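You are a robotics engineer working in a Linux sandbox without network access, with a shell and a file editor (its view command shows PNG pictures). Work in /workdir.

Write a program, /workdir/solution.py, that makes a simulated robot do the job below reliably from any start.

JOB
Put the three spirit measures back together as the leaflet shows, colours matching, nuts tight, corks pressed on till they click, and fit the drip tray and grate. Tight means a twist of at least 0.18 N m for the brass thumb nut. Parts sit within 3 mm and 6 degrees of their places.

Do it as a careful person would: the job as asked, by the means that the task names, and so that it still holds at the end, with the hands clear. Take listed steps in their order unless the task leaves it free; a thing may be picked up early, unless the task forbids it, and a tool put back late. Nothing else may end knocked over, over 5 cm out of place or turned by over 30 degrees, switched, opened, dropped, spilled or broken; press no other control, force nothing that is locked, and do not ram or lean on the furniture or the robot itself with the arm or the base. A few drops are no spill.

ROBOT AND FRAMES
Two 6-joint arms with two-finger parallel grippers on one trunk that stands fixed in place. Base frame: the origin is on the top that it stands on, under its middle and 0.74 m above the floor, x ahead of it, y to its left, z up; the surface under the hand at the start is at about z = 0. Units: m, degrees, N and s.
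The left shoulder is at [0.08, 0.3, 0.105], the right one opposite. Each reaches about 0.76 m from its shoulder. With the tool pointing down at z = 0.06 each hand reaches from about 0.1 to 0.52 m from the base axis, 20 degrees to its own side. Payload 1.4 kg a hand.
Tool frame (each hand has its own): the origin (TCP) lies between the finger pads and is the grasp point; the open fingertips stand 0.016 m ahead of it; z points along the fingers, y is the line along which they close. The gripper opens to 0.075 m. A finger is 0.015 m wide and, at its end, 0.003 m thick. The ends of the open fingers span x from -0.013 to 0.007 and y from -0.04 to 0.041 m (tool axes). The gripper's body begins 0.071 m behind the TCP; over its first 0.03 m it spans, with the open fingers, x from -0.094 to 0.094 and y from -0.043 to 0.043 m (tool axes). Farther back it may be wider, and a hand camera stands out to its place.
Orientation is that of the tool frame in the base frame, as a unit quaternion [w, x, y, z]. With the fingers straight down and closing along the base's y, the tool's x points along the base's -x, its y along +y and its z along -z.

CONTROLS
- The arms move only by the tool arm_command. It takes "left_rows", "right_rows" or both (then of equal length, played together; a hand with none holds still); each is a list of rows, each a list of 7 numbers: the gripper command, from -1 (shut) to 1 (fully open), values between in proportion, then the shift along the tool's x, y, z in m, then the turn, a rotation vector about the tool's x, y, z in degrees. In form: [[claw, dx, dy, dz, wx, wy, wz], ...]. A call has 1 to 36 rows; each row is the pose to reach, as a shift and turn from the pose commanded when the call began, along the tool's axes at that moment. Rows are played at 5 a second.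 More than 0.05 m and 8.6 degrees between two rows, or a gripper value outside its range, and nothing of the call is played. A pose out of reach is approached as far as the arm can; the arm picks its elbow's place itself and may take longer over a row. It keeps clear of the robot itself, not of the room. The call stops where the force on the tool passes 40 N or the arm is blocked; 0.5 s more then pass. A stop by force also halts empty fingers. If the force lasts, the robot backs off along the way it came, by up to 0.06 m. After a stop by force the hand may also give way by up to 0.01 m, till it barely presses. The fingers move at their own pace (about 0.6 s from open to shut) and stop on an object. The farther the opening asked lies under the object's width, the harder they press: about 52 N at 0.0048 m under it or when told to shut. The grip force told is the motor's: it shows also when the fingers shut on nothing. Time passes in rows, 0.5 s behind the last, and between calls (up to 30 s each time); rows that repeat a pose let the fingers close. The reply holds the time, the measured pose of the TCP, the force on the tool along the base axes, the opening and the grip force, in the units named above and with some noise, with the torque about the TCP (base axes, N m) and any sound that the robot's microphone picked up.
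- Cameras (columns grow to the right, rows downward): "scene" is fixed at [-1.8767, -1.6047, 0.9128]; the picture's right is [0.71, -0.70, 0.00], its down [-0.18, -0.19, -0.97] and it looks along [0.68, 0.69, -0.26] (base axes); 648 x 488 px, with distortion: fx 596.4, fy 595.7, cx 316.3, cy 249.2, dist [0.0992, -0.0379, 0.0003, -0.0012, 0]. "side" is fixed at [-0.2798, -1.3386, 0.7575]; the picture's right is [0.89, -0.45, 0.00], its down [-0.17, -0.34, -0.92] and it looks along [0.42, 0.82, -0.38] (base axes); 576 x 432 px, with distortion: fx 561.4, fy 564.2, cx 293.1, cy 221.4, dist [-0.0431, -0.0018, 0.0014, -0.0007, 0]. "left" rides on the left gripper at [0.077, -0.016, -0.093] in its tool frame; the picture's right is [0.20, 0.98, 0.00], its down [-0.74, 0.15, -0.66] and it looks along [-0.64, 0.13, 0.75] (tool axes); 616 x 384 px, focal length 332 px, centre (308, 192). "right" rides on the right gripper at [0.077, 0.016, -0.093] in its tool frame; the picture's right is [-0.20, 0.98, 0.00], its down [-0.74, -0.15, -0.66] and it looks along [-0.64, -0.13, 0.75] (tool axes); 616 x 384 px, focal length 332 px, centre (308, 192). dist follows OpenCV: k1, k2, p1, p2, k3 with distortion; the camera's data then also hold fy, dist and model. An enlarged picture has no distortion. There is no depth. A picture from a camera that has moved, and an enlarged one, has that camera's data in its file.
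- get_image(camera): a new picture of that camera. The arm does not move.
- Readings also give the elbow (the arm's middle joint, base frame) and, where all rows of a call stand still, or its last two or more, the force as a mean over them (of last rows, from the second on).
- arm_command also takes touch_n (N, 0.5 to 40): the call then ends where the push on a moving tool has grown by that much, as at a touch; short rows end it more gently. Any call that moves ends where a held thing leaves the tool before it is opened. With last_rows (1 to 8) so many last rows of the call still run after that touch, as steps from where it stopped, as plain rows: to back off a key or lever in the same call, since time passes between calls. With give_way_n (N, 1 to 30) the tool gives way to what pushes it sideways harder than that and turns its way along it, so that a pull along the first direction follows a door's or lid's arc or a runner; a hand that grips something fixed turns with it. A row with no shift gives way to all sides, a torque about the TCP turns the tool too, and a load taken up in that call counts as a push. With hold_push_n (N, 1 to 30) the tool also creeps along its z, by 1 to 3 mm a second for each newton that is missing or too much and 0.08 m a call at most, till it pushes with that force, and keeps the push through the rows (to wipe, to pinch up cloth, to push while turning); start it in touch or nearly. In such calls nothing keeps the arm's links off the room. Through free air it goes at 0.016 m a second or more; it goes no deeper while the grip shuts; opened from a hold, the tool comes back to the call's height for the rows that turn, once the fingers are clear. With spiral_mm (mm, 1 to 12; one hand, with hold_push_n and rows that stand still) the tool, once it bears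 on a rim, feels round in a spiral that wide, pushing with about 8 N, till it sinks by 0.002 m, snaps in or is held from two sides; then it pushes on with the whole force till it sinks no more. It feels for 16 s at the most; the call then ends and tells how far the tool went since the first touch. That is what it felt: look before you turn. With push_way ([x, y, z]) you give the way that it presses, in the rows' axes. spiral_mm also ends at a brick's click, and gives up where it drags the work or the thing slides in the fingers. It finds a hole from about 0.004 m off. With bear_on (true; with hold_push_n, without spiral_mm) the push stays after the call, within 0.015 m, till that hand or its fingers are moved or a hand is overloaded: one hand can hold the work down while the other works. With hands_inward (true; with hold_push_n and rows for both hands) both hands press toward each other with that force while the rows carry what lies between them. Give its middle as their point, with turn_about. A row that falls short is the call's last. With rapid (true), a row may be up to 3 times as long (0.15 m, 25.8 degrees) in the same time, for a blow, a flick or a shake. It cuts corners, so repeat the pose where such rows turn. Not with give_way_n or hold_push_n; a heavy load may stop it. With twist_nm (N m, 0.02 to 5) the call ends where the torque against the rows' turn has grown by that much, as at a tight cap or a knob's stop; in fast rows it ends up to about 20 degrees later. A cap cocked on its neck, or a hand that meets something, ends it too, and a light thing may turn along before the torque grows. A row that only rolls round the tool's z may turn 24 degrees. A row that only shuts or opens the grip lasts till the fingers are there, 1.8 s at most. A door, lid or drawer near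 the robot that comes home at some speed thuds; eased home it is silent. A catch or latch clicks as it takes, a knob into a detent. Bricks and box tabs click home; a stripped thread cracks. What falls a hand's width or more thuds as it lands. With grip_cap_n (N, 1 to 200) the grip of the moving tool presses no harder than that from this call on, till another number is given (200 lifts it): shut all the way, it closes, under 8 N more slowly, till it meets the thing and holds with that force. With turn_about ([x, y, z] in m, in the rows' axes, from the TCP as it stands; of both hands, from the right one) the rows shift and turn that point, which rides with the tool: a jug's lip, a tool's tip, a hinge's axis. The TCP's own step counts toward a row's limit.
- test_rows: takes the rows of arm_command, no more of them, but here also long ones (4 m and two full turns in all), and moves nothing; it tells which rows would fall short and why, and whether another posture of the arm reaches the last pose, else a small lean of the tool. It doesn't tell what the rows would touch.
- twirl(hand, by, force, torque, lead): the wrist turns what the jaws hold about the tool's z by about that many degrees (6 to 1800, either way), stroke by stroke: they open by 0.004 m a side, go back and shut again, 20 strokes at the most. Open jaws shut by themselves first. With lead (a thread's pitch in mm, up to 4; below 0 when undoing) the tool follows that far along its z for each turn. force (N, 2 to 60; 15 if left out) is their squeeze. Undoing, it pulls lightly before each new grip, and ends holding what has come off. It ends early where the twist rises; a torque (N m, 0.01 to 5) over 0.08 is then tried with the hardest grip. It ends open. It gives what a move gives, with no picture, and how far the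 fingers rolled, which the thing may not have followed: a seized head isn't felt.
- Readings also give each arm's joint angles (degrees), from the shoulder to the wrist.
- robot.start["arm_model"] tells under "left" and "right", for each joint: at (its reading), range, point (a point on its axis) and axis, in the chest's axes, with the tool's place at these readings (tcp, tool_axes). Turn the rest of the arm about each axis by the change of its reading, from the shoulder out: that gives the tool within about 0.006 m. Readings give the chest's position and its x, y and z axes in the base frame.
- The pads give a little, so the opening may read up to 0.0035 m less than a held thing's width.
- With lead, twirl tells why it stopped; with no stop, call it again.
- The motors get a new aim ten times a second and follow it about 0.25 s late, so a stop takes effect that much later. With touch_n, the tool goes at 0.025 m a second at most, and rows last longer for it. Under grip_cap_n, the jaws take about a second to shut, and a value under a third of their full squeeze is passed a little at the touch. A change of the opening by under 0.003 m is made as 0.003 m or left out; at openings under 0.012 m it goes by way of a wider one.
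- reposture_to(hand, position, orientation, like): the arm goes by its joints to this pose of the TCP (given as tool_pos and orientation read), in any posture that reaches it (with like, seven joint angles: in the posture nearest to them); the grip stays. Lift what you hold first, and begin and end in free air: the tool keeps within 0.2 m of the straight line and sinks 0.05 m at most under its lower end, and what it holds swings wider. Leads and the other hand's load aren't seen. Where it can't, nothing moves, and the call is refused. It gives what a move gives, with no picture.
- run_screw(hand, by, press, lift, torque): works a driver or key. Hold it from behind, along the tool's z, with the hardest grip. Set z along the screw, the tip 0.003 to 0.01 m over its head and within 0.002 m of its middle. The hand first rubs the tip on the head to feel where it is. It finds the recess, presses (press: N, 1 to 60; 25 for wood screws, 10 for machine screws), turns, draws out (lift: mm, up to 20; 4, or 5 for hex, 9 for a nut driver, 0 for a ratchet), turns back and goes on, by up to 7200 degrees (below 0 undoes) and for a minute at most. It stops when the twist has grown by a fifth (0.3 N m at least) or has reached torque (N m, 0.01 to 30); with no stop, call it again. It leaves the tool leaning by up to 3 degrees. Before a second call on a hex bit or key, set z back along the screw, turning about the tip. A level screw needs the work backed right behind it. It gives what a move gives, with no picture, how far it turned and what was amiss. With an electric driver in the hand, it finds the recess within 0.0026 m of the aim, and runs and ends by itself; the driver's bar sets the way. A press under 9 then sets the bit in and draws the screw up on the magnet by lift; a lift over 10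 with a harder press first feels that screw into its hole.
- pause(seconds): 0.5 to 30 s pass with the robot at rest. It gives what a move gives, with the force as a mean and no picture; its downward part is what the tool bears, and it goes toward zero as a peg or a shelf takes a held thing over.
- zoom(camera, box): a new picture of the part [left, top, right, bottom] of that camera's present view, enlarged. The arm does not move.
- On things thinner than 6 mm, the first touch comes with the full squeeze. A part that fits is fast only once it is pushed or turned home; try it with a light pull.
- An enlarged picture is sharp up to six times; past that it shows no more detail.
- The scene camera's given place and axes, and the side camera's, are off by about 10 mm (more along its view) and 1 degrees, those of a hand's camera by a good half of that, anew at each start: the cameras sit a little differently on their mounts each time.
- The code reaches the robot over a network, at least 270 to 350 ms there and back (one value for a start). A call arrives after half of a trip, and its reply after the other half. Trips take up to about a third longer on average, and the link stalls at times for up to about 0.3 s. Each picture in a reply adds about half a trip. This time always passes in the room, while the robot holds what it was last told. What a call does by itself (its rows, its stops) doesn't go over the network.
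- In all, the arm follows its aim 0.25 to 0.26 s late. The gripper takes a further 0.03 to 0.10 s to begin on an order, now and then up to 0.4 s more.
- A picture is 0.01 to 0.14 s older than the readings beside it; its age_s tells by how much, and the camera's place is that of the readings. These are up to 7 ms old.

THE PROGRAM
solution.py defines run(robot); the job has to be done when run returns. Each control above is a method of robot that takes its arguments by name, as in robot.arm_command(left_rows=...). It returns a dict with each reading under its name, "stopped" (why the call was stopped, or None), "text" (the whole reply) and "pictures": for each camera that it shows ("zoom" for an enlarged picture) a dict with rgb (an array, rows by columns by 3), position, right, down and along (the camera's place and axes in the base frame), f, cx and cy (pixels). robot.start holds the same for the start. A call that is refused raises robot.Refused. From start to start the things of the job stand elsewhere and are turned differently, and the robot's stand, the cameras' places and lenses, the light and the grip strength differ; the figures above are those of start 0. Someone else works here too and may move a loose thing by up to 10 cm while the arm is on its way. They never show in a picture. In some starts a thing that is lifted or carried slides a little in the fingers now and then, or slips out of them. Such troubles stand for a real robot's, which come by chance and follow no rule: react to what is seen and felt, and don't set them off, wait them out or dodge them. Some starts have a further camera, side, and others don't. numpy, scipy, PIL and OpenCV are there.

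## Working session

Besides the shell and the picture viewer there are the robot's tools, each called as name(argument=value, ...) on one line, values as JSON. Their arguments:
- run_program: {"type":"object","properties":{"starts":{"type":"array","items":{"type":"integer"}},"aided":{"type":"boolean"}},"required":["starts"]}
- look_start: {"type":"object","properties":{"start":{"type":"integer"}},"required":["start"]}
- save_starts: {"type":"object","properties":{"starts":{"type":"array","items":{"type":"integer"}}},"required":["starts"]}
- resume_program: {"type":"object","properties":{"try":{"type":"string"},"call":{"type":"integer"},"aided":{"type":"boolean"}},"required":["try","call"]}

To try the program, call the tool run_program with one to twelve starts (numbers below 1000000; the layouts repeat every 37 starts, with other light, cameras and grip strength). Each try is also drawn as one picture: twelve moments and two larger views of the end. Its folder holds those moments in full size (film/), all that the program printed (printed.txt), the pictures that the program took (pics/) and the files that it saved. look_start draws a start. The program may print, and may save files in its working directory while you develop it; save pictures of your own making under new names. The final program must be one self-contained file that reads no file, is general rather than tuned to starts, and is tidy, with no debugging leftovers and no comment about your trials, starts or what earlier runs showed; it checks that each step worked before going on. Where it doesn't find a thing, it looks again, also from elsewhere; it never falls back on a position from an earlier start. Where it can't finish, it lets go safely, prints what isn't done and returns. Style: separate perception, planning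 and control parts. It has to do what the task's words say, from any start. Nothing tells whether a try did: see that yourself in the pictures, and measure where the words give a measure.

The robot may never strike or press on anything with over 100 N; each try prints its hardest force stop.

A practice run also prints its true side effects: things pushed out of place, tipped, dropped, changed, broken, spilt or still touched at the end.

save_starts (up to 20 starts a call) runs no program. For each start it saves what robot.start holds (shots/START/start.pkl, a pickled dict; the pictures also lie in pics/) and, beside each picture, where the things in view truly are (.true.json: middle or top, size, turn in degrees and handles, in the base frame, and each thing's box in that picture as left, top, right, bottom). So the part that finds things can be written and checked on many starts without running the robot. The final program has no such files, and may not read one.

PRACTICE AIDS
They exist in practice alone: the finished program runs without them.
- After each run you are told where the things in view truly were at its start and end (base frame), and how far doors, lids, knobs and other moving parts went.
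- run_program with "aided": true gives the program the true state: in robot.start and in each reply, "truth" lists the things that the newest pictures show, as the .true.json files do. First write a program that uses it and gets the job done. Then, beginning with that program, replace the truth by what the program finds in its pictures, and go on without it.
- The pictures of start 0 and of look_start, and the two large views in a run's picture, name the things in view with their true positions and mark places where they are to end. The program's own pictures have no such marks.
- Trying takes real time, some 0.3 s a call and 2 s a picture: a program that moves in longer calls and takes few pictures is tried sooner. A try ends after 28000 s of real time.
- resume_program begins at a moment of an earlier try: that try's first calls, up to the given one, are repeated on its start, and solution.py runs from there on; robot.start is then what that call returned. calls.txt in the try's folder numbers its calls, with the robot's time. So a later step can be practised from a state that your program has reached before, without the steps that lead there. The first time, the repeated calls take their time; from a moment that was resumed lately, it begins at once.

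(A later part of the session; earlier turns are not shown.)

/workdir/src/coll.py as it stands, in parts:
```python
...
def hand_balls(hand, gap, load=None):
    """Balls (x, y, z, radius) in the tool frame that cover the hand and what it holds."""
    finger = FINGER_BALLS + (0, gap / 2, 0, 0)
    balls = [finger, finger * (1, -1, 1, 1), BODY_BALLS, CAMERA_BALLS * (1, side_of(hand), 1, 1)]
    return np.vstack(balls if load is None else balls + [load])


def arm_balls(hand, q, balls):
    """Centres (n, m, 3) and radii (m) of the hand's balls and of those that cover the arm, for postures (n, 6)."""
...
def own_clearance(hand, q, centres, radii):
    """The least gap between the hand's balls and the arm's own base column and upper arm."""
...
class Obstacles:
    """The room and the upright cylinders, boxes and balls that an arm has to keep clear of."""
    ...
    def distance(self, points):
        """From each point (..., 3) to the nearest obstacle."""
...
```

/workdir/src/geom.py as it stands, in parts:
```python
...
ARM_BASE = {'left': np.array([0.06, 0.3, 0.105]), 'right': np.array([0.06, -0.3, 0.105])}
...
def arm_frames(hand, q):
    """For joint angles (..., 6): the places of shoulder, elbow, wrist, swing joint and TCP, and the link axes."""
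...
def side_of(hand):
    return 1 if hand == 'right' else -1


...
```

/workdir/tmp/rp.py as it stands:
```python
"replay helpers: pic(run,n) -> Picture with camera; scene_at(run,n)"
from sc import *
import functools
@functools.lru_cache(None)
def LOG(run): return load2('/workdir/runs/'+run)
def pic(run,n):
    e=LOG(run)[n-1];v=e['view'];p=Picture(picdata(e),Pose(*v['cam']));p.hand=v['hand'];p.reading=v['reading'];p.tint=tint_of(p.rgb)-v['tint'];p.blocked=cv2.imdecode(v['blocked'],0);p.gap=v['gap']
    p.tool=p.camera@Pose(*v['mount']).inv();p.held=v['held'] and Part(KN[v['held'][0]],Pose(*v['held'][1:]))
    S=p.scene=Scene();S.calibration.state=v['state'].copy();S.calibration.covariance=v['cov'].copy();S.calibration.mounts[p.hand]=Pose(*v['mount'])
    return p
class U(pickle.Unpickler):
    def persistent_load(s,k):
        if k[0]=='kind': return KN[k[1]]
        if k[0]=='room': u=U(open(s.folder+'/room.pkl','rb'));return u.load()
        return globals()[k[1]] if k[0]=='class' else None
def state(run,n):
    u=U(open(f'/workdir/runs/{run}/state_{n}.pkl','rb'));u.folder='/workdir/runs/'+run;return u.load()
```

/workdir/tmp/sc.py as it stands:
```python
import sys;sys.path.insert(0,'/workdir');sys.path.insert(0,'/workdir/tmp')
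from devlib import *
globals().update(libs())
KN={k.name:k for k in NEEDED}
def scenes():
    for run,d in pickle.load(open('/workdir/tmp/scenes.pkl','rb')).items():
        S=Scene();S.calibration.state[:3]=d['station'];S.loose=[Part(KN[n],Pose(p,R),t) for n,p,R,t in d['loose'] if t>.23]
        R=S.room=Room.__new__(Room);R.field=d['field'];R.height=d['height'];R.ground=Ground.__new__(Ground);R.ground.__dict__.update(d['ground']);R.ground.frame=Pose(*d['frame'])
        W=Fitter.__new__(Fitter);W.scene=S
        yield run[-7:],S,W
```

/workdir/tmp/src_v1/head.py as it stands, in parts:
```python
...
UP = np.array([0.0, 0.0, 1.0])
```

run_program(starts=[37,38,39,40,41,42,44,46], aided=true)

```text
start 37: the program ran to its end; ended at 2366 s after 1307 calls; force stops 0; side effects: none; picture: runs/023_start37/film.png
truly, at the start (base frame, m): orange seal ring middle [0.464, -0.259, 0.004], turned 13.0 degrees; blue float middle [0.318, 0.267, 0.009], turned 101.0 degrees; red-banded sight tube middle [0.137, -0.072, 0.028], turned 174.0 degrees; red measure head middle [0.365, -0.374, 0.01], turned -139.0 degrees; orange seal ring middle [0.479, -0.179, 0.004], turned 2.0 degrees; blue float middle [0.245, 0.231, 0.009], turned 172.0 degrees; green-banded sight tube middle [0.517, -0.114, 0.035], turned 93.0 degrees; orange seal ring middle [0.247, 0.303, 0.004], turned 6.0 degrees; blue float middle [0.435, 0.158, 0.009], turned 101.0 degrees; yellow-banded sight tube middle [0.312, 0.049, 0.045], turned 178.0 degrees; yellow measure head middle [0.18, -0.139, 0.01], turned -108.0 degrees; black drip tray middle [0.569, 0.113, 0.009], turned 59.0 degrees; steel drip grate middle [0.473, -0.464, 0.013], turned -106.0 degrees; brass thumb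 nut middle [0.159, -0.384, 0.006], turned -69.0 degrees; bottle cork middle [0.365, 0.036, 0.012], turned 90.0 degrees; brass thumb nut middle [0.101, -0.466, 0.006], turned 6.0 degrees
truly, at the end (base frame, m): orange seal ring middle [0.345, -0.15, 0.082], turned -98.0 degrees; blue float middle [0.345, -0.15, 0.103], turned 61.0 degrees; red-banded sight tube middle [0.345, -0.065, 0.113], turned -156.0 degrees; red measure head middle [0.345, -0.064, 0.144], turned 24.0 degrees; orange seal ring middle [0.345, -0.065, 0.082], turned -109.0 degrees; green-banded sight tube middle [0.345, -0.15, 0.12], turned 53.0 degrees; green measure head middle [0.345, -0.15, 0.158], turned -16.0 degrees; orange seal ring middle [0.346, -0.235, 0.082], turned 64.0 degrees; blue float middle [0.345, -0.065, 0.103], turned 119.0 degrees; yellow-banded sight tube middle [0.346, -0.235, 0.13], turned 119.0 degrees; yellow measure head middle [0.345, -0.235, 0.178], turned -97.0 degrees; black drip tray middle [0.275, -0.151, 0.014], turned 90.0 degrees; steel drip grate middle [0.276, -0.152, 0.022], turned -89.0 degrees; brass thumb nut middle [0.345, -0.15, 0.174], turned 57.0 degrees; bottle cork middle [0.345, -0.15, 0.2], turned 112.0 degrees; brass thumb nut middle [0.345, -0.235, 0.194], turned 7.0 degrees
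t=2365 calls=1307 1239 the tray does not go down into its place

start 38: the program ran to its end; ended at 1563 s after 901 calls; force stops 0; side effects: none; picture: runs/023_start38/film.png
truly, at the start (base frame, m): orange seal ring middle [0.09, -0.104, 0.004], turned 135.0 degrees; red-banded sight tube middle [0.368, 0.04, 0.028], turned 126.0 degrees; red measure head middle [0.206, -0.44, 0.01], turned -129.0 degrees; orange seal ring middle [0.165, -0.161, 0.004], turned 163.0 degrees; blue float middle [0.367, 0.13, 0.009], turned 170.0 degrees; green-banded sight tube middle [0.266, 0.126, 0.035], turned 3.0 degrees; green measure head middle [0.29, -0.364, 0.01], turned 40.0 degrees; orange seal ring middle [0.172, 0.069, 0.004], turned -62.0 degrees; blue float middle [0.622, 0.109, 0.009], turned 157.0 degrees; yellow-banded sight tube middle [0.441, -0.251, 0.045], turned -22.0 degrees; yellow measure head middle [0.345, -0.618, 0.01], turned 171.0 degrees; black drip tray middle [0.559, -0.008, 0.009], turned 35.0 degrees; steel drip grate middle [0.445, -0.425, 0.013], turned -90.0 degrees; brass thumb nut middle [0.109, -0.451, 0.006], turned 103.0 degrees; bottle cork middle [0.116, -0.545, 0.012], turned -166.0 degrees; brass thumb nut middle [0.383, -0.376, 0.006], turned -116.0 degrees
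truly, at the end (base frame, m): red measure head middle [0.345, -0.065, 0.144], turned 5.0 degrees; green-banded sight tube middle [0.346, -0.15, 0.12], turned -37.0 degrees; green measure head middle [0.346, -0.15, 0.158], turned 20.0 degrees; orange seal ring middle [0.345, -0.235, 0.082], turned 106.0 degrees; yellow-banded sight tube middle [0.346, -0.235, 0.13], turned -82.0 degrees; yellow measure head middle [0.345, -0.235, 0.178], turned -160.0 degrees; black drip tray middle [0.559, -0.008, 0.009], turned 35.0 degrees; steel drip grate middle [0.445, -0.425, 0.013], turned -90.0 degrees; brass thumb nut middle [0.109, -0.451, 0.006], turned 103.0 degrees; bottle cork middle [0.116, -0.545, 0.012], turned -166.0 degrees; brass thumb nut middle [0.345, -0.15, 0.18], turned 119.0 degrees; bottle cork middle [0.335, -0.46, 0.012], turned -55.0 degrees; brass thumb nut middle [0.345, -0.065, 0.16], turned -92.0 degrees; lamp thumb nut middle [0.13, 0.56, 0.007], turned 90.0 degrees; grey cell cover middle [0.03, 0.57, 0.01], turned -90.0 degrees; blue top rail middle [0.225, 0.635, 0.006], turned -90.0 degrees
Stopped, because the nut does not show on the green rod. Not done: nut (green), nut (yellow), cork (red), cork (green), cork (yellow), tray (front), grate (front).
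t=1563 calls=901 794 the nut does not show on the green rod; 804 the nut does not show on the green rod; 814 the nut does not show on the green rod; 824 the nut does not show on the green rod; 860 the nut does not show on the green rod; 870 the nut does not show on the green rod; 880 the nut does not show on the green rod; 890 the nut does not show on the green rod; 900 the nut does not show on the green rod

start 39: the program ran to its end; ended at 2857 s after 1654 calls; force stops 0; side effects: none; picture: runs/023_start39/film.png
truly, at the start (base frame, m): orange seal ring middle [0.439, 0.233, 0.004], turned -136.0 degrees; blue float middle [0.512, 0.235, 0.009], turned -105.0 degrees; red-banded sight tube middle [0.176, -0.138, 0.028], turned 19.0 degrees; red measure head middle [0.255, -0.342, 0.01], turned 57.0 degrees; orange seal ring middle [0.154, 0.044, 0.004], turned 83.0 degrees; green-banded sight tube middle [0.341, 0.092, 0.035], turned 78.0 degrees; green measure head middle [0.5, -0.15, 0.01], turned -63.0 degrees; orange seal ring middle [0.264, 0.055, 0.004], turned -108.0 degrees; blue float middle [0.137, 0.107, 0.009], turned -65.0 degrees; yellow-banded sight tube middle [0.351, 0.158, 0.045], turned -139.0 degrees; yellow measure head middle [0.117, -0.49, 0.01], turned -99.0 degrees; black drip tray middle [0.611, 0.056, 0.009], turned 179.0 degrees; steel drip grate middle [0.435, -0.478, 0.013], turned -99.0 degrees; brass thumb nut middle [0.282, -0.417, 0.006], turned -52.0 degrees; bottle cork middle [0.153, -0.197, 0.012], turned 137.0 degrees; brass thumb nut middle [0.426, -0.169, 0.006], turned 76.0 degrees
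truly, at the end (base frame, m): orange seal ring middle [0.345, -0.15, 0.082], turned 107.0 degrees; blue float middle [0.346, -0.15, 0.103], turned 146.0 degrees; red-banded sight tube middle [0.344, -0.065, 0.113], turned 63.0 degrees; red measure head middle [0.345, -0.065, 0.144], turned 174.0 degrees; orange seal ring middle [0.346, -0.235, 0.082], turned -106.0 degrees; blue float middle [0.345, -0.066, 0.103], turned -128.0 degrees; green-banded sight tube middle [0.346, -0.15, 0.12], turned 40.0 degrees; green measure head middle [0.345, -0.149, 0.158], turned -135.0 degrees; orange seal ring middle [0.345, -0.065, 0.082], turned -134.0 degrees; blue float middle [0.345, -0.235, 0.103], turned -121.0 degrees; yellow-banded sight tube middle [0.345, -0.236, 0.13], turned 163.0 degrees; yellow measure head middle [0.345, -0.236, 0.178], turned 42.0 degrees; black drip tray middle [0.276, -0.165, 0.016], turned 90.0 degrees; steel drip grate middle [0.285, -0.145, 0.033], turned -97.0 degrees; brass thumb nut middle [0.345, -0.15, 0.174], turned -59.0 degrees; bottle cork middle [0.345, -0.065, 0.186], turned -165.0 degrees
Stopped, because the fingers did not close on the grate. Not done: grate (front).
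t=2856 calls=1654 256 the float is no longer there; 1298 the tray does not go down into its place; 1365 the tray does not go down into its place; 1439 the grate does not go down into its place; 1498 the grate does not go down into its place; 1518 the fingers did not close on the grate; 1537 the fingers did not close on the grate; 1556 the fingers did not close on the grate; 1577 the fingers did not close on the grate; 1595 the fingers did not close on the grate; 1613 the fingers did not close on the grate; 1634 the fingers did not close on the grate; 1651 the fingers did not close on the grate

start 40: the program ran to its end; ended at 350 s after 189 calls; force stops 0; side effects: none; picture: runs/023_start40/film.png
truly, at the start (base frame, m): orange seal ring middle [0.196, -0.191, 0.004], turned -75.0 degrees; blue float middle [0.163, -0.089, 0.009], turned 62.0 degrees; red-banded sight tube middle [0.129, 0.013, 0.028], turned 4.0 degrees; red measure head middle [0.404, -0.518, 0.01], turned -123.0 degrees; orange seal ring middle [0.079, -0.046, 0.004], turned -149.0 degrees; green-banded sight tube middle [0.155, 0.098, 0.035], turned 115.0 degrees; green measure head middle [0.371, -0.006, 0.01], turned -5.0 degrees; orange seal ring middle [0.082, 0.145, 0.004], turned -150.0 degrees; blue float middle [-0.136, -0.032, 0.009], turned 21.0 degrees; yellow-banded sight tube middle [0.408, 0.094, 0.045], turned 84.0 degrees; yellow measure head middle [0.5, -0.468, 0.01], turned 140.0 degrees; black drip tray middle [0.259, 0.239, 0.009], turned -1.0 degrees; steel drip grate middle [0.245, -0.393, 0.013], turned -142.0 degrees; bottle cork middle [0.427, -0.075, 0.012], turned -13.0 degrees; brass thumb nut middle [0.238, -0.28, 0.006], turned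 90.0 degrees; bottle cork middle [0.49, -0.152, 0.012], turned -98.0 degrees
truly, at the end (base frame, m): orange seal ring middle [0.196, -0.191, 0.004], turned -75.0 degrees; blue float middle [0.163, -0.089, 0.009], turned 62.0 degrees; red-banded sight tube middle [0.129, 0.013, 0.028], turned 4.0 degrees; red measure head middle [0.404, -0.518, 0.01], turned -123.0 degrees; orange seal ring middle [0.29, -0.085, 0.082], turned 55.0 degrees; blue float middle [-0.057, -0.042, 0.009], turned -49.0 degrees; green-banded sight tube middle [0.155, 0.098, 0.035], turned 115.0 degrees; green measure head middle [0.371, -0.006, 0.01], turned -5.0 degrees; orange seal ring middle [0.082, 0.145, 0.004], turned -150.0 degrees; yellow-banded sight tube middle [0.408, 0.094, 0.045], turned 84.0 degrees; yellow measure head middle [0.5, -0.468, 0.01], turned 140.0 degrees; black drip tray middle [0.259, 0.239, 0.009], turned -1.0 degrees; steel drip grate middle [0.245, -0.393, 0.013], turned -142.0 degrees; brass thumb nut middle [0.308, 0.03, 0.006], turned -38.0 degrees; bottle cork middle [0.427, -0.075, 0.012], turned -13.0 degrees; brass thumb nut middle [0.238, -0.28, 0.006], turned 90.0 degrees
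Stopped, because the right arm was held up: out of reach. Not done: ring (green), ring (yellow), float (red), float (green), float (yellow), red tube (red), green tube (green), yellow tube (yellow), red head (red), green head (green), yellow head (yellow), nut (red), nut (green), nut (yellow), cork (red), cork (green), cork (yellow), tray (front), grate (front).
t=350 calls=189 106 the right arm was held up: out of reach; 115 the right arm was held up: out of reach; 124 the right arm was held up: out of reach; 133 the right arm was held up: out of reach; 142 the right arm was held up: out of reach; 151 the right arm was held up: out of reach; 160 the right arm was held up: out of reach; 169 the right arm was held up: out of reach; 178 the right arm was held up: out of reach; 187 the right arm was held up: out of reach

start 41: the program ran to its end; ended at 335 s after 203 calls; force stops 0; side effects: none; picture: runs/023_start41/film.png
truly, at the start (base frame, m): orange seal ring middle [0.413, 0.115, 0.004], turned -104.0 degrees; blue float middle [0.506, 0.09, 0.009], turned 154.0 degrees; red-banded sight tube middle [0.357, 0.349, 0.028], turned 31.0 degrees; red measure head middle [0.299, -0.048, 0.01], turned 96.0 degrees; green-banded sight tube middle [0.43, 0.342, 0.035], turned -59.0 degrees; green measure head middle [0.167, 0.218, 0.01], turned -155.0 degrees; orange seal ring middle [0.114, 0.561, 0.004], turned -72.0 degrees; yellow-banded sight tube middle [0.292, 0.507, 0.045], turned -24.0 degrees; yellow measure head middle [0.124, 0.042, 0.01], turned 67.0 degrees; black drip tray middle [0.591, 0.224, 0.009], turned -95.0 degrees; steel drip grate middle [0.457, -0.086, 0.013], turned -95.0 degrees; brass thumb nut middle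 [0.48, 0.195, 0.006], turned -102.0 degrees; brass thumb nut middle [0.459, -0.236, 0.006], turned 84.0 degrees; bottle cork middle [0.184, -0.142, 0.012], turned -99.0 degrees; brass thumb nut middle [0.1, -0.148, 0.006], turned -13.0 degrees; bottle cork middle [0.281, -0.139, 0.012], turned 168.0 degrees
truly, at the end (base frame, m): blue float middle [0.506, 0.09, 0.009], turned 154.0 degrees; red-banded sight tube middle [0.357, 0.349, 0.028], turned 31.0 degrees; red measure head middle [0.299, -0.048, 0.01], turned 96.0 degrees; orange seal ring middle [0.177, 0.382, 0.004], turned -27.0 degrees; blue float middle [0.244, 0.319, 0.009], turned -111.0 degrees; green-banded sight tube middle [0.43, 0.342, 0.035], turned -59.0 degrees; green measure head middle [0.167, 0.218, 0.01], turned -155.0 degrees; orange seal ring middle [0.345, 0.234, 0.082], turned -156.0 degrees; yellow measure head middle [0.124, 0.042, 0.01], turned 67.0 degrees; black drip tray middle [0.591, 0.224, 0.009], turned -95.0 degrees; steel drip grate middle [0.457, -0.086, 0.013], turned -95.0 degrees; brass thumb nut middle [0.48, 0.195, 0.006], turned -102.0 degrees; bottle cork middle [0.284, -0.239, 0.012], turned -56.0 degrees; brass thumb nut middle [0.459, -0.236, 0.006], turned 84.0 degrees; bottle cork middle [0.184, -0.142, 0.012], turned -99.0 degrees; brass thumb nut middle [0.1, -0.148, 0.006], turned -13.0 degrees
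Stopped, because the left arm was held up: out of reach. Not done: ring (green), ring (yellow), float (red), float (green), float (yellow), red tube (red), green tube (green), yellow tube (yellow), red head (red), green head (green), yellow head (yellow), nut (red), nut (green), nut (yellow), cork (red), cork (green), cork (yellow), tray (front), grate (front).
t=334 calls=203 120 the left arm was held up: out of reach; 129 the left arm was held up: out of reach; 138 the left arm was held up: out of reach; 147 the left arm was held up: out of reach; 156 the left arm was held up: out of reach; 165 the left arm was held up: out of reach; 174 the left arm was held up: out of reach; 183 the left arm was held up: out of reach; 192 the left arm was held up: out of reach; 201 the left arm was held up: out of reach

start 42: the program ran to its end; ended at 798 s after 492 calls; force stops 0; side effects: none; picture: runs/023_start42/film.png
truly, at the start (base frame, m): orange seal ring middle [0.244, 0.586, 0.004], turned 66.0 degrees; blue float middle [0.455, 0.119, 0.009], turned 86.0 degrees; red-banded sight tube middle [0.393, 0.388, 0.028], turned -110.0 degrees; red measure head middle [0.118, -0.067, 0.01], turned -33.0 degrees; orange seal ring middle [0.174, 0.134, 0.004], turned 119.0 degrees; blue float middle [0.221, 0.313, 0.009], turned -92.0 degrees; green-banded sight tube middle [0.618, 0.185, 0.035], turned 14.0 degrees; green measure head middle [0.262, -0.022, 0.01], turned -26.0 degrees; orange seal ring middle [0.21, 0.502, 0.004], turned -144.0 degrees; blue float middle [0.587, 0.284, 0.009], turned -65.0 degrees; yellow-banded sight tube middle [0.334, 0.532, 0.045], turned 2.0 degrees; yellow measure head middle [0.226, -0.096, 0.01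], turned 135.0 degrees; black drip tray middle [0.619, 0.447, 0.009], turned 138.0 degrees; steel drip grate middle [0.467, -0.213, 0.013], turned -85.0 degrees; brass thumb nut middle [0.397, 0.017, 0.006], turned 147.0 degrees; bottle cork middle [0.077, 0.092, 0.012], turned -122.0 degrees
truly, at the end (base frame, m): orange seal ring middle [0.346, 0.151, 0.09], turned 159.0 degrees; blue float middle [0.455, 0.119, 0.009], turned 86.0 degrees; red-banded sight tube middle [0.393, 0.388, 0.028], turned -110.0 degrees; red measure head middle [0.118, -0.067, 0.01], turned -33.0 degrees; orange seal ring middle [0.353, 0.155, 0.096], turned 26.0 degrees; blue float middle [0.221, 0.313, 0.009], turned -92.0 degrees; green-banded sight tube middle [0.618, 0.185, 0.035], turned 14.0 degrees; green measure head middle [0.262, -0.022, 0.01], turned -26.0 degrees; orange seal ring middle [0.345, 0.234, 0.082], turned 27.0 degrees; yellow-banded sight tube middle [0.334, 0.532, 0.045], turned 2.0 degrees; yellow measure head middle [0.226, -0.096, 0.01], turned 135.0 degrees; black drip tray middle [0.619, 0.447, 0.009], turned 138.0 degrees; steel drip grate middle [0.467, -0.213, 0.013], turned -85.0 degrees; brass thumb nut middle [0.397, 0.017, 0.006], turned 147.0 degrees; bottle cork middle [0.077, 0.092, 0.012], turned -122.0 degrees; brass thumb nut middle [0.218, -0.187, 0.006], turned 113.0 degrees
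Stopped, because the fingers did not close on the ring. Not done: ring (green), ring (yellow), float (red), float (green), float (yellow), red tube (red), green tube (green), yellow tube (yellow), red head (red), green head (green), yellow head (yellow), nut (red), nut (green), nut (yellow), cork (red), cork (green), cork (yellow), tray (front), grate (front).
t=798 calls=492 190 the ring does not go down into its place; 206 the ring is no longer there; 268 the ring does not go down into its place; 331 the ring does not go down into its place; 394 the ring does not go down into its place; 418 the ring does not show in the fingers; 471 the ring does not show in the fingers; 489 the fingers did not close on the ring

start 44: the program ran to its end; ended at 331 s after 192 calls; force stops 0; side effects: none; picture: runs/023_start44/film.png
truly, at the start (base frame, m): orange seal ring middle [0.231, 0.296, 0.004], turned -148.0 degrees; blue float middle [0.186, 0.468, 0.009], turned 76.0 degrees; red-banded sight tube middle [0.448, 0.468, 0.028], turned -79.0 degrees; red measure head middle [0.069, -0.156, 0.01], turned -2.0 degrees; orange seal ring middle [0.07, 0.083, 0.004], turned 86.0 degrees; blue float middle [-0.027, 0.322, 0.009], turned 74.0 degrees; green-banded sight tube middle [0.183, 0.553, 0.035], turned -167.0 degrees; green measure head middle [0.441, 0.056, 0.01], turned -88.0 degrees; orange seal ring middle [0.121, 0.209, 0.004], turned -2.0 degrees; yellow-banded sight tube middle [0.361, 0.406, 0.045], turned 82.0 degrees; yellow measure head middle [0.322, -0.138, 0.01], turned -74.0 degrees; black drip tray middle [0.487, 0.23, 0.009], turned 129.0 degrees; steel drip grate middle [0.398, -0.094, 0.013], turned -95.0 degrees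; brass thumb nut middle [0.459, -0.326, 0.006], turned -116.0 degrees; bottle cork middle [0.082, 0.017, 0.012], turned -77.0 degrees; brass thumb nut middle [0.37, -0.34, 0.006], turned -126.0 degrees
truly, at the end (base frame, m): orange seal ring middle [0.295, 0.1, 0.082], turned -57.0 degrees; red-banded sight tube middle [0.448, 0.468, 0.028], turned -79.0 degrees; red measure head middle [0.069, -0.156, 0.01], turned -2.0 degrees; orange seal ring middle [0.07, 0.083, 0.004], turned 86.0 degrees; blue float middle [-0.027, 0.322, 0.009], turned 74.0 degrees; green-banded sight tube middle [0.183, 0.553, 0.035], turned -167.0 degrees; green measure head middle [0.441, 0.056, 0.01], turned -88.0 degrees; orange seal ring middle [0.295, 0.185, 0.082], turned 105.0 degrees; yellow-banded sight tube middle [0.361, 0.406, 0.045], turned 82.0 degrees; yellow measure head middle [0.322, -0.138, 0.01], turned -74.0 degrees; black drip tray middle [0.487, 0.23, 0.009], turned 129.0 degrees; steel drip grate middle [0.398, -0.094, 0.013], turned -95.0 degrees; brass thumb nut middle [0.459, -0.326, 0.006], turned -116.0 degrees; bottle cork middle [0.082, 0.017, 0.012], turned -77.0 degrees; brass thumb nut middle [0.37, -0.34, 0.006], turned -126.0 degrees; bottle cork middle [0.219, -0.1, 0.012], turned -76.0 degrees
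Stopped, because neither hand can get a useful grip on the ring. Not done: ring (yellow), float (red), float (green), float (yellow), red tube (red), green tube (green), yellow tube (yellow), red head (red), green head (green), yellow head (yellow), nut (red), nut (green), nut (yellow), cork (red), cork (green), cork (yellow), tray (front), grate (front).
t=330 calls=192 163 neither hand can get a useful grip on the ring; 167 neither hand can get a useful grip on the ring; 170 neither hand can get a useful grip on the ring; 173 neither hand can get a useful grip on the ring; 176 neither hand can get a useful grip on the ring; 179 neither hand can get a useful grip on the ring; 182 neither hand can get a useful grip on the ring; 185 neither hand can get a useful grip on the ring; 188 neither hand can get a useful grip on the ring; 191 neither hand can get a useful grip on the ring

start 46: the program ran to its end; ended at 2412 s after 1309 calls; force stops 0; side effects: none; picture: runs/023_start46/film.png
truly, at the start (base frame, m): orange seal ring middle [0.177, 0.106, 0.004], turned 126.0 degrees; blue float middle [0.156, 0.525, 0.009], turned 105.0 degrees; orange seal ring middle [0.579, 0.326, 0.004], turned 126.0 degrees; blue float middle [0.469, 0.388, 0.009], turned 146.0 degrees; green-banded sight tube middle [0.341, 0.368, 0.035], turned -127.0 degrees; green measure head middle [0.452, 0.082, 0.01], turned 28.0 degrees; orange seal ring middle [0.163, 0.446, 0.004], turned 172.0 degrees; blue float middle [0.456, 0.299, 0.009], turned 72.0 degrees; yellow-banded sight tube middle [0.473, 0.169, 0.045], turned 149.0 degrees; yellow measure head middle [0.334, -0.04, 0.01], turned -108.0 degrees; black drip tray middle [0.468, 0.521,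 0.009], turned 19.0 degrees; steel drip grate middle [0.436, -0.229, 0.013], turned -85.0 degrees; brass thumb nut middle [0.278, -0.117, 0.006], turned -156.0 degrees; bottle cork middle [0.536, 0.239, 0.012], turned -91.0 degrees; brass thumb nut middle [0.207, -0.121, 0.006], turned -38.0 degrees; bottle cork middle [0.102, 0.054, 0.012], turned -139.0 degrees
truly, at the end (base frame, m): orange seal ring middle [0.345, 0.235, 0.082], turned 176.0 degrees; blue float middle [0.345, 0.066, 0.103], turned -60.0 degrees; red-banded sight tube middle [0.346, 0.235, 0.113], turned 2.0 degrees; red measure head middle [0.346, 0.235, 0.144], turned -106.0 degrees; orange seal ring middle [0.345, 0.065, 0.082], turned -155.0 degrees; blue float middle [0.345, 0.236, 0.103], turned 73.0 degrees; green-banded sight tube middle [0.346, 0.15, 0.12], turned 162.0 degrees; green measure head middle [0.346, 0.15, 0.158], turned 94.0 degrees; orange seal ring middle [0.345, 0.15, 0.082], turned -139.0 degrees; yellow-banded sight tube middle [0.346, 0.065, 0.13], turned 118.0 degrees; yellow measure head middle [0.345, 0.065, 0.178], turned -150.0 degrees; black drip tray middle [0.275, 0.149, 0.014], turned -91.0 degrees; steel drip grate middle [0.274, 0.148, 0.022], turned -91.0 degrees; brass thumb nut middle [0.345, 0.15, 0.174], turned -144.0 degrees; bottle cork middle [0.345, 0.065, 0.22], turned 119.0 degrees; brass thumb nut middle [0.345, 0.065, 0.194], turned -15.0 degrees
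t=2412 calls=1309 307 the red tube does not show in the fingers; 1254 the tray does not go down into its place
```

```bash
cd /workdir; for s in 40 41; do echo == $s; grep -v "^ *[0-9]*   station" runs/023_start$s/notes.txt | cut -c1-260 | sed -n 1,42p; done
```

```text
== 40
  59 inspect red tube -> red tube [0.126 0.018 0.025] [0. 0. 1.] 0.74
  62 inspect green tube -> green tube [0.153 0.103 0.031] [0. 0. 1.] 0.64
  65 inspect yellow tube -> yellow tube [0.411 0.106 0.041] [0. 0. 1.] 0.65
  65 == state survey t=132 cpu=25
  65    loose cork[ 0.43 -0.06]0.69 nut[ 0.57 -0.28]0.57 cork[ 0.49 -0.13]0.54 ring[0.08 0.15]0.94 float[ 0.16 -0.08]0.91 ring[ 0.19 -0.18]0.75 ring[ 0.08 -0.04]0.91 yellow tube[0.02 0.04]0.25 grate[ 0.25 -0.39]0.86 tray[0.26 0.25]0.76 float[-0.14 -0.03]0.76 n
  68 inspect ring -> ring [ 0.075 -0.042  0.003] [0. 0. 1.] 0.76
  68 move ring right cost 1.9 lean -25.0 None
  72 take ring right [6.9 0.9 2.8] 0.81
  80 gripped 0.0426 6.6 [-0.4  4.   1.2]
  82   held ring [1.2 2.3 3.9] [ 0.1 -6.2 -1.9] 0.65 279 gap 0.0426
  82 bring 0.7
  84   held ring [ 0.7  0.5 -1.9] [0.2 4.9 0.5] 0.81 292 gap 0.0426
  88   held ring [-0.066  0.008 -0.218] [0.078 0.886 0.151] 0.71 291 gap 0.0426
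  90 enter 16.4 [-0.097 -0.063 -0.402]
  91   down 4.0 at -0.1 [0.038 0.078] [-1.4  0.5  1.1]
  92   down 2.0 at -0.8 [-0.808  0.658] [1.1 2.5 2.3]
  93   held ring [ 0.392  0.111 -0.573] [ 0.186 -0.942  0.669] 0.64 286 gap 0.0426
  94 seated [0.5 0.1 1. ]
  98 check ring red [0.6 0.7 2.3] [-0.209 -0.697  0.671] 0.7
  98 == state ring red t=187 cpu=27
 102 inspect ring -> ring [ 0.202 -0.185  0.004] [0. 0. 1.] 0.7
 102 move ring right cost 2.58 lean -30.0 None
 105 take ring right [-1.7  0.3  0.3] 0.83
 106   # right hand out of reach, approached as far as the arm can: row 2 (row 2: the arm would meet the robot's body; short by 0.01 m and 0.0 degrees)
 106 TROUBLE the right arm was held up: out of reach
 111 inspect ring -> ring [ 0.202 -0.184  0.003] [0. 0. 1.] 0.71
 111 move ring right cost 2.59 lean -30.0 None
 114 take ring right [-1.7  0.4  1.1] 0.84
 115   # right hand out of reach, approached as far as the arm can: row 1 (row 1: the arm would meet the robot's body; short by 0.011 m and 1.0 degrees)
 115 TROUBLE the right arm was held up: out of reach
 120 inspect ring -> ring [ 0.202 -0.185  0.004] [0. 0. 1.] 0.72
 120 move ring right cost 2.62 lean -30.0 None
 123 take ring right [-2.   0.1  0.1] 0.84
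 124   # right hand out of reach, approached as far as the arm can: row 1 (row 1: the arm would meet the robot's body; short by 0.004 m and 0.0 degrees)
 124 TROUBLE the right arm was held up: out of reach
 129 inspect ring -> ring [ 0.201 -0.184  0.004] [0. 0. 1.] 0.72
 129 move ring right cost 2.53 lean -30.0 None
 132 take ring right [-0.991  0.296  0.672] 0.85
 133   # right hand out of reach, approached as far as the arm can: row 1 (row 1: the arm would meet the robot's body; short by 0.009 m and 0.0 degrees)
 133 TROUBLE the right arm was held up: out of reach
 138 inspect ring -> ring [ 0.202 -0.185  0.004] [0. 0. 1.] 0.71
 138 move ring right cost 2.49 lean -30.0 None
== 41
  59 inspect red tube -> red tube [0.37  0.331 0.027] [0. 0. 1.] 0.77
  62 inspect green tube -> green tube [0.443 0.317 0.036] [0. 0. 1.] 0.72
  66 inspect yellow tube -> yellow tube [0.389 0.067 0.017] [-0.598 -0.802  0.   ] 0.42
  66 not there yellow tube [0.424 0.083 0.036] True 1
  69 inspect red tube -> yellow tube [ 0.028 -0.     0.044] [0. 0. 1.] 0.18
  69 not there red tube [0.031 0.003 0.028] True 1
  72 inspect red tube -> yellow tube [-0.003 -0.033  0.045] [0. 0. 1.] 0.2
  72 not there red tube [ 0.011 -0.036  0.028] True 1
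  76 inspect green tube -> yellow tube [0.431 0.354 0.036] [0. 0. 1.] 0.11
  76 not there green tube [0.491 0.382 0.041] True 1
  79 inspect yellow tube -> yellow tube [0.314 0.493 0.046] [0. 0. 1.] 0.68
  79 == state survey t=162 cpu=30
  79    loose ring[0.13 0.56]0.91 yellow head[0.12 0.04]0.96 nut[ 0.08 -0.16]0.96 nut[0.48 0.18]0.94 float[0.5  0.07]0.92 tray[0.6 0.2]0.51 float[0.29 0.35]0.95 float[0.26 0.3 ]0.94 tray[0.6  0.16]0.67 grate[ 0.45 -0.1 ]0.88 grate[ 0.45 -0.09]0.87 red head[ 0.
  82 inspect ring -> ring [0.135 0.554 0.008] [0. 0. 1.] 0.74
  82 move ring left cost 1.47 lean -30.0 None
  85 take ring left [ 4.6 -1.3 -2.1] 0.83
  93 gripped 0.0434 6.8 [ 6.7 -1.2  0.7]
  95   held ring [5.1 2.  4.5] [-0.3 -1.  -1.3] 0.83 283 gap 0.0433
  95 bring 0.9
  97   held ring [ 0.159 -0.044 -0.087] [-0.103  0.341  0.159] 0.79 281 gap 0.0433
 101   held ring [-0.103  0.074 -0.145] [0.309 0.868 0.249] 0.75 283 gap 0.0433
 104 enter 16.4 [ 0.682 -0.063 -0.378]
 105   down 4.0 at -0.2 [0.326 0.286] [ 0.5 -0.3  1.5]
 106   down 2.0 at -0.2 [ 0.055 -0.525] [1.6 1.4 1.1]
 107   held ring [ 0.091 -0.001 -0.257] [-0.031  0.306 -0.207] 0.67 283 gap 0.0433
 108 seated [0.658 0.032 0.372]
 112 check ring red [0.7 0.5 3.3] [ 0.338 -0.756  0.524] 0.69
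 112 == state ring red t=208 cpu=32
 116 inspect ring -> ring [0.189 0.372 0.003] [0. 0. 1.] 0.72
 116 move ring left cost 1.65 lean -30.0 None
 119 take ring left [4.4 1.1 1.3] 0.84
 120   # left hand out of reach, approached as far as the arm can: row 2 (row 2: the arm would meet the robot's body; short by 0.003 m and 0.0 degrees)
 120 TROUBLE the left arm was held up: out of reach
 125 inspect ring -> ring [0.193 0.372 0.004] [0. 0. 1.] 0.73
 125 move ring left cost 1.63 lean -30.0 None
 128 take ring left [ 0.015  0.067 -0.617] 0.83
 129   # left hand out of reach, approached as far as the arm can: row 2 (row 2: the arm would meet the robot's body; short by 0.011 m and 0.0 degrees)
 129 TROUBLE the left arm was held up: out of reach
 134 inspect ring -> ring [0.193 0.372 0.004] [0. 0. 1.] 0.74
 134 move ring left cost 1.63 lean -30.0 None
 137 take ring left [ 0.465 -0.104 -0.278] 0.84
 138   # left hand out of reach, approached as far as the arm can: row 2 (row 2: the arm would meet the robot's body; short by 0.008 m and 0.0 degrees)
```

```bash
cd /workdir/tmp; cat > q1.py <<'E'
from rp import *
import re
for run in ('023_start40','023_start41','023_start37','023_start46','023_start39','023_start42','023_start38','023_start44'):
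    L=LOG(run);best=[]
    for e in L:
        o=e.get('out',{})
        if e['name']!='arm_command': continue
        h='left' if 'left_rows' in e['args'] else 'right'
        yaw,sh,_,el,pi,sw,ro=np.radians(o[h+'_joint angles']);k=side_of(h);q=np.array([k*yaw,sh,el-np.pi/2,pi,k*(np.pi/2-sw),k*ro])
        b=hand_balls(h,o[h+'_finger_gap']);c,r=arm_balls(h,q[None],b);own=own_clearance(h,q[None],c[:,:len(b)],b[:,3])[0]
        ob=Obstacles();d=(ob.distance(c)-r).min()
        if 'out of reach' in o['text']:
            if len([x for x in best if x[-1]])<2:
                places,axes=arm_frames(h,q);cc=c[0,:len(b)];rel=cc-ARM_BASE[h];col=np.linalg.norm(rel-UP*rel[:,2:].clip(None,0),axis=-1)-b[:,3]
                print(run,e['n'],h,np.degrees(q).round(),'own',round(own,3),'trunk',round(d,3),'col',col.min().round(3),b[col.argmin()],rel[col.argmin()],o[h+'_tool_pos'],o[h+'_finger_gap'])
            best.append((own,e['n'],True))
        else: best.append((own,e['n'],False,np.degrees(q).round(),False))
    ok=sorted([x for x in best if not x[2]],key=lambda x:x[0]);print(run,'least own when fine',[(round(x[0],3),x[1],x[3]) for x in ok[:1]])
E
python3 q1.py; grep -rh "would meet" ../runs/0{08,09,10}*/printed.txt | cut -c1-220 | head -5
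```

```text
023_start40 106 right [ 90. -24.  59.  63. -27. -80.] own 0.014 trunk 0.073 col 0.074 [-0.08    0.0422 -0.07    0.015 ] [ 0.0055  0.0892 -0.0221] [0.1744, -0.1876, 0.0565] 0.0604
023_start40 115 right [ 92. -23.  59.  64. -28. -78.] own 0.012 trunk 0.071 col 0.072 [-0.08    0.0422 -0.07    0.015 ] [ 0.0039  0.0871 -0.0225] [0.173, -0.1885, 0.0575] 0.0604
023_start40 least own when fine [(np.float64(0.01), 179, array([100., -24.,  51.,  77., -27., -69.]))]
023_start41 120 left [ 80.  -6.  50.  69. -20. -50.] own 0.024 trunk 0.255 col 0.085 [-0.008  0.041 -0.047  0.013] [ 0.0568  0.0803 -0.0124] [0.1649, 0.3832, 0.0524] 0.06
023_start41 129 left [ 85. -12.  53.  70. -23. -55.] own 0.016 trunk 0.238 col 0.077 [-0.009  0.042 -0.066  0.015] [0.0505 0.0763 0.0093] [0.1656, 0.3813, 0.0583] 0.06
023_start41 least own when fine [(np.float64(0.017), 199, array([ 86., -12.,  51.,  72., -22., -54.]))]
023_start37 least own when fine [(np.float64(0.016), 747, array([-27., -32.,  61.,  61., -25.,  94.]))]
023_start46 least own when fine [(np.float64(0.017), 306, array([ 53.,   3.,  44.,  82., -18., -25.]))]
023_start39 least own when fine [(np.float64(0.028), 474, array([  0., -19.,  28.,  82.,  -8., -24.]))]
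023_start42 least own when fine [(np.float64(0.037), 66, array([  2., -30.,  50.,  69.,  40.,  47.]))]
023_start38 least own when fine [(np.float64(0.038), 538, array([ 11., -19.,  28.,  80., -20., -24.]))]
023_start44 least own when fine [(np.float64(0.016), 82, array([-46.,  -8.,  52.,  58.,  -4., -21.]))]
```

```bash
cd /workdir; grep -v "^ *[0-9]*   station" runs/023_start42/notes.txt | cut -c1-160 | awk '$1>=105 && $1<=275' | head -120
```

```text
 107 take ring left [-0.1 -2.2 -1. ] 0.82
 115 gripped 0.0433 7.8 [ 9.7 -1.8  1.1]
 117   held ring [10.  -2.4  7. ] [ 1.5 -2.  -1.5] 0.84 297 gap 0.0433
 117 bring 1.1
 120   held ring [-0.011  0.022  0.015] [ 0.092  0.324 -0.518] 0.81 296 gap 0.0433
 124   held ring [ 0.017  0.033 -0.244] [0.2 1.2 0.4] 0.76 297 gap 0.0433
 129 enter 16.4 [-0.2  0.1  1.2]
 130   down 5.6 at 1.9 [-0.469 -0.022] [-0.9  0.1  0.8]
 131   down 2.0 at -0.3 [0.024 0.671] [-1.3 -0.7  2.7]
 132   held ring [ 0.121 -0.015 -0.344] [-0.089  0.452 -0.215] 0.67 294 gap 0.0433
 133 seated [0.611 0.313 0.392]
 137 check ring green [0.5 1.6 7.5] [0.9 0.6 1.6] 0.75
 140 check ring green [0.4 1.6 7.5] [0.4 0.7 1.6] 0.75
 142 retake ring right 3.1 55.0
 146 take ring right [-10.1  -2.3  -3.8] 0.64
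 149 gripped 0.0422 5.2 [ 3.9 -0.7 -0. ]
 151   held ring [ 0.2  0.  -1.2] [ 0.019 -0.941 -0.113] 0.72 301 gap 0.0422
 153   held ring [ 0.8 -0.  -1.2] [ 0.005 -0.035 -0.074] 0.7 286 gap 0.0422
 160 enter 16.4 [-0.3 -0.2 -2.5]
 161   down 2.0 at 14.0 [2.8 3.8] [-1.5 -2.2  5. ]
 162   stirred 15.0 [3.5 3.4] [-2.4 -2.6  1. ]
 164   held ring [-0.3  0.1 -1.1] [ 0.3  3.7 -1.6] 0.64 253 gap 0.0422
 171 enter 16.4 [-0.639 -0.454 -0.046]
 172   down 4.3 at 14.9 [3.1 3.1] [-1.9 -0.5  5.4]
 173   stirred 15.0 [2.5 3.6] [-2.4 -3.6  1.3]
 175   held ring [-0.8 -0.  -3.9] [ 0.2 -1.1 -1.2] 0.65 240 gap 0.0422
 177 enter 16.4 [ 0.156 -0.069  0.847]
 178   down 5.2 at 13.9 [2.3 2.1] [-2.2 -1.4  6.2]
 179   stirred 14.2 [1.  2.7] [-2.4 -6.4  1.6]
 181   held ring [-1.8  0.2 -2.6] [ 0.3 -0.9 -1.5] 0.56 226 gap 0.0425
 188 enter 16.4 [ 0.3 -0.5 -1.3]
 189   down 3.1 at 13.1 [1.8 0.7] [-1.8 -0.9  5.9]
 190   stirred 10.5 [ 1.8 -0. ] [-2.  -3.9  3.6]
 190 TROUBLE the ring does not go down into its place
 194 check ring green [1.4 7.4 3.1] [1.4 0.7 7.4] 0.26
 194 check ring green [1.4 7.4 3.1] [1.4 0.7 7.4] 0.26
 203 inspect ring -> ring [0.181 0.133 0.004] [0. 0. 1.] 0.75
 203 move ring left cost 1.72 lean -25.0 None
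 206 take ring left [ -1.3 -21.6  -0.5] 0.04
 206 TROUBLE the ring is no longer there
 210 not there ring [0.181 0.133 0.004] True 0
 213 inspect ring -> ring [0.127 0.074 0.005] [0. 0. 1.] 0.75
 213 move ring left cost 1.79 lean -25.0 None
 216 take ring left [-4.1  3.5  1.3] 0.85
 224 gripped 0.0433 11.0 [-0.4 -2.1  0.5]
 226   held ring [-0.9 -2.   1.2] [-0.  -1.1  0.1] 0.8 301 gap 0.0433
 226 bring 1.0
 228   held ring [-0.091  0.003  0.146] [-0.168 -0.247 -0.333] 0.8 298 gap 0.0433
 232   held ring [-0.017 -0.074 -0.18 ] [-0.061  0.622 -0.111] 0.73 298 gap 0.0433
 239 enter 16.4 [1.1 1.1 1.8]
 240   down 6.2 at 18.1 [3.3 2.1] [-1.3  0.4  8.6]
 241   stirred 13.5 [5.7 2.8] [ 0.  -0.1  3.1]
 243   held ring [ 2.1 -0.2 -0.6] [ -0.4 -25.8  -1.7] 0.72 292 gap 0.0433
 249 enter 16.4 [-0.208  0.086 -0.614]
 250   down 3.8 at 8.2 [ 0.294 -0.051] [-2.6 -0.9  3.7]
 251   stirred 6.7 [-0.136 -0.164] [-2.1 -2.6  2.6]
 252   down 2.0 at 6.3 [-0.162 -0.17 ] [-3.   0.3  4.3]
 253   stirred 6.2 [0.144 0.036] [-2.7 -1.9  3.7]
 255   held ring [ 0.983 -0.108 -0.783] [ 0.146 -0.269  0.741] 0.71 289 gap 0.0433
 258 enter 16.4 [ 0.03   0.402 -0.354]
 259   down 4.0 at 7.4 [-0.029 -0.002] [-2.4 -1.   4.2]
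 260   down 2.0 at 7.2 [ 0.067 -0.02 ] [-3.7 -0.7  6. ]
 261   stirred 6.6 [ 0.135 -0.323] [-2.6 -2.8  3.8]
 263   held ring [ 0.367 -0.052 -0.538] [ 0.061 -0.218  0.314] 0.72 288 gap 0.0433
 265 enter 16.4 [-0.064  0.162 -0.07 ]
 266   down 4.3 at 7.2 [-0.244  0.221] [-1.  -0.5  5.2]
 267   down 2.0 at 6.9 [-0.189  0.208] [-4.3  0.7  4.3]
 268   stirred 7.1 [-0.111  0.002] [-0.8 -2.8  2.8]
 268 TROUBLE the ring does not go down into its place
 272 check ring green [0.1 8.1 4.9] [0.4 0.2 8.2] 0.69
 275 check ring green [1.  9.2 0.5] [-1.  -0.   9.2] 0.7
```

```bash
cd /workdir; ls; wc -l src/*; cat build.sh; ls runs | tail -20
```

```text
__pycache__
build.sh
devlib.py
fake.py
lst.py
mont.py
pics
runs
shots
solution.py
src
start0
tmp
   211 src/arm.py
    91 src/calib.py
   140 src/coll.py
    76 src/dev0.py
    80 src/dev1.py
    59 src/dev2.py
    20 src/e1.py
    33 src/e2.py
    23 src/e3.py
    13 src/e4.py
    17 src/e5.py
    66 src/e6.py
    61 src/e7.py
    67 src/e8.py
   349 src/find.py
   165 src/geom.py
    11 src/head.py
    38 src/kin.py
    63 src/log.py
   234 src/look.py
   235 src/plan.py
   124 src/scene.py
   201 src/things.py
   267 src/track.py
   380 src/work.py
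  3024 total
#!/bin/sh
# usage: build.sh [RESUME python tuple] [STOP_AFTER python string]   (dev build with logging)
cd /workdir/src; for f in head geom track things calib find scene coll plan arm look work log; do cat $f.py; done > ../solution.py
echo "RESUME=${1:-None};STOP_AFTER=${2:-None}" >> ../solution.py
python3 -m py_compile ../solution.py; date
011_start46
012_start0
013_start0
014_start0
015_start0
016_start0
017_start0
018_start0
019_start0
020_start0
021_start0
022_start0
023_start37
023_start38
023_start39
023_start40
023_start41
023_start42
023_start44
023_start46
```

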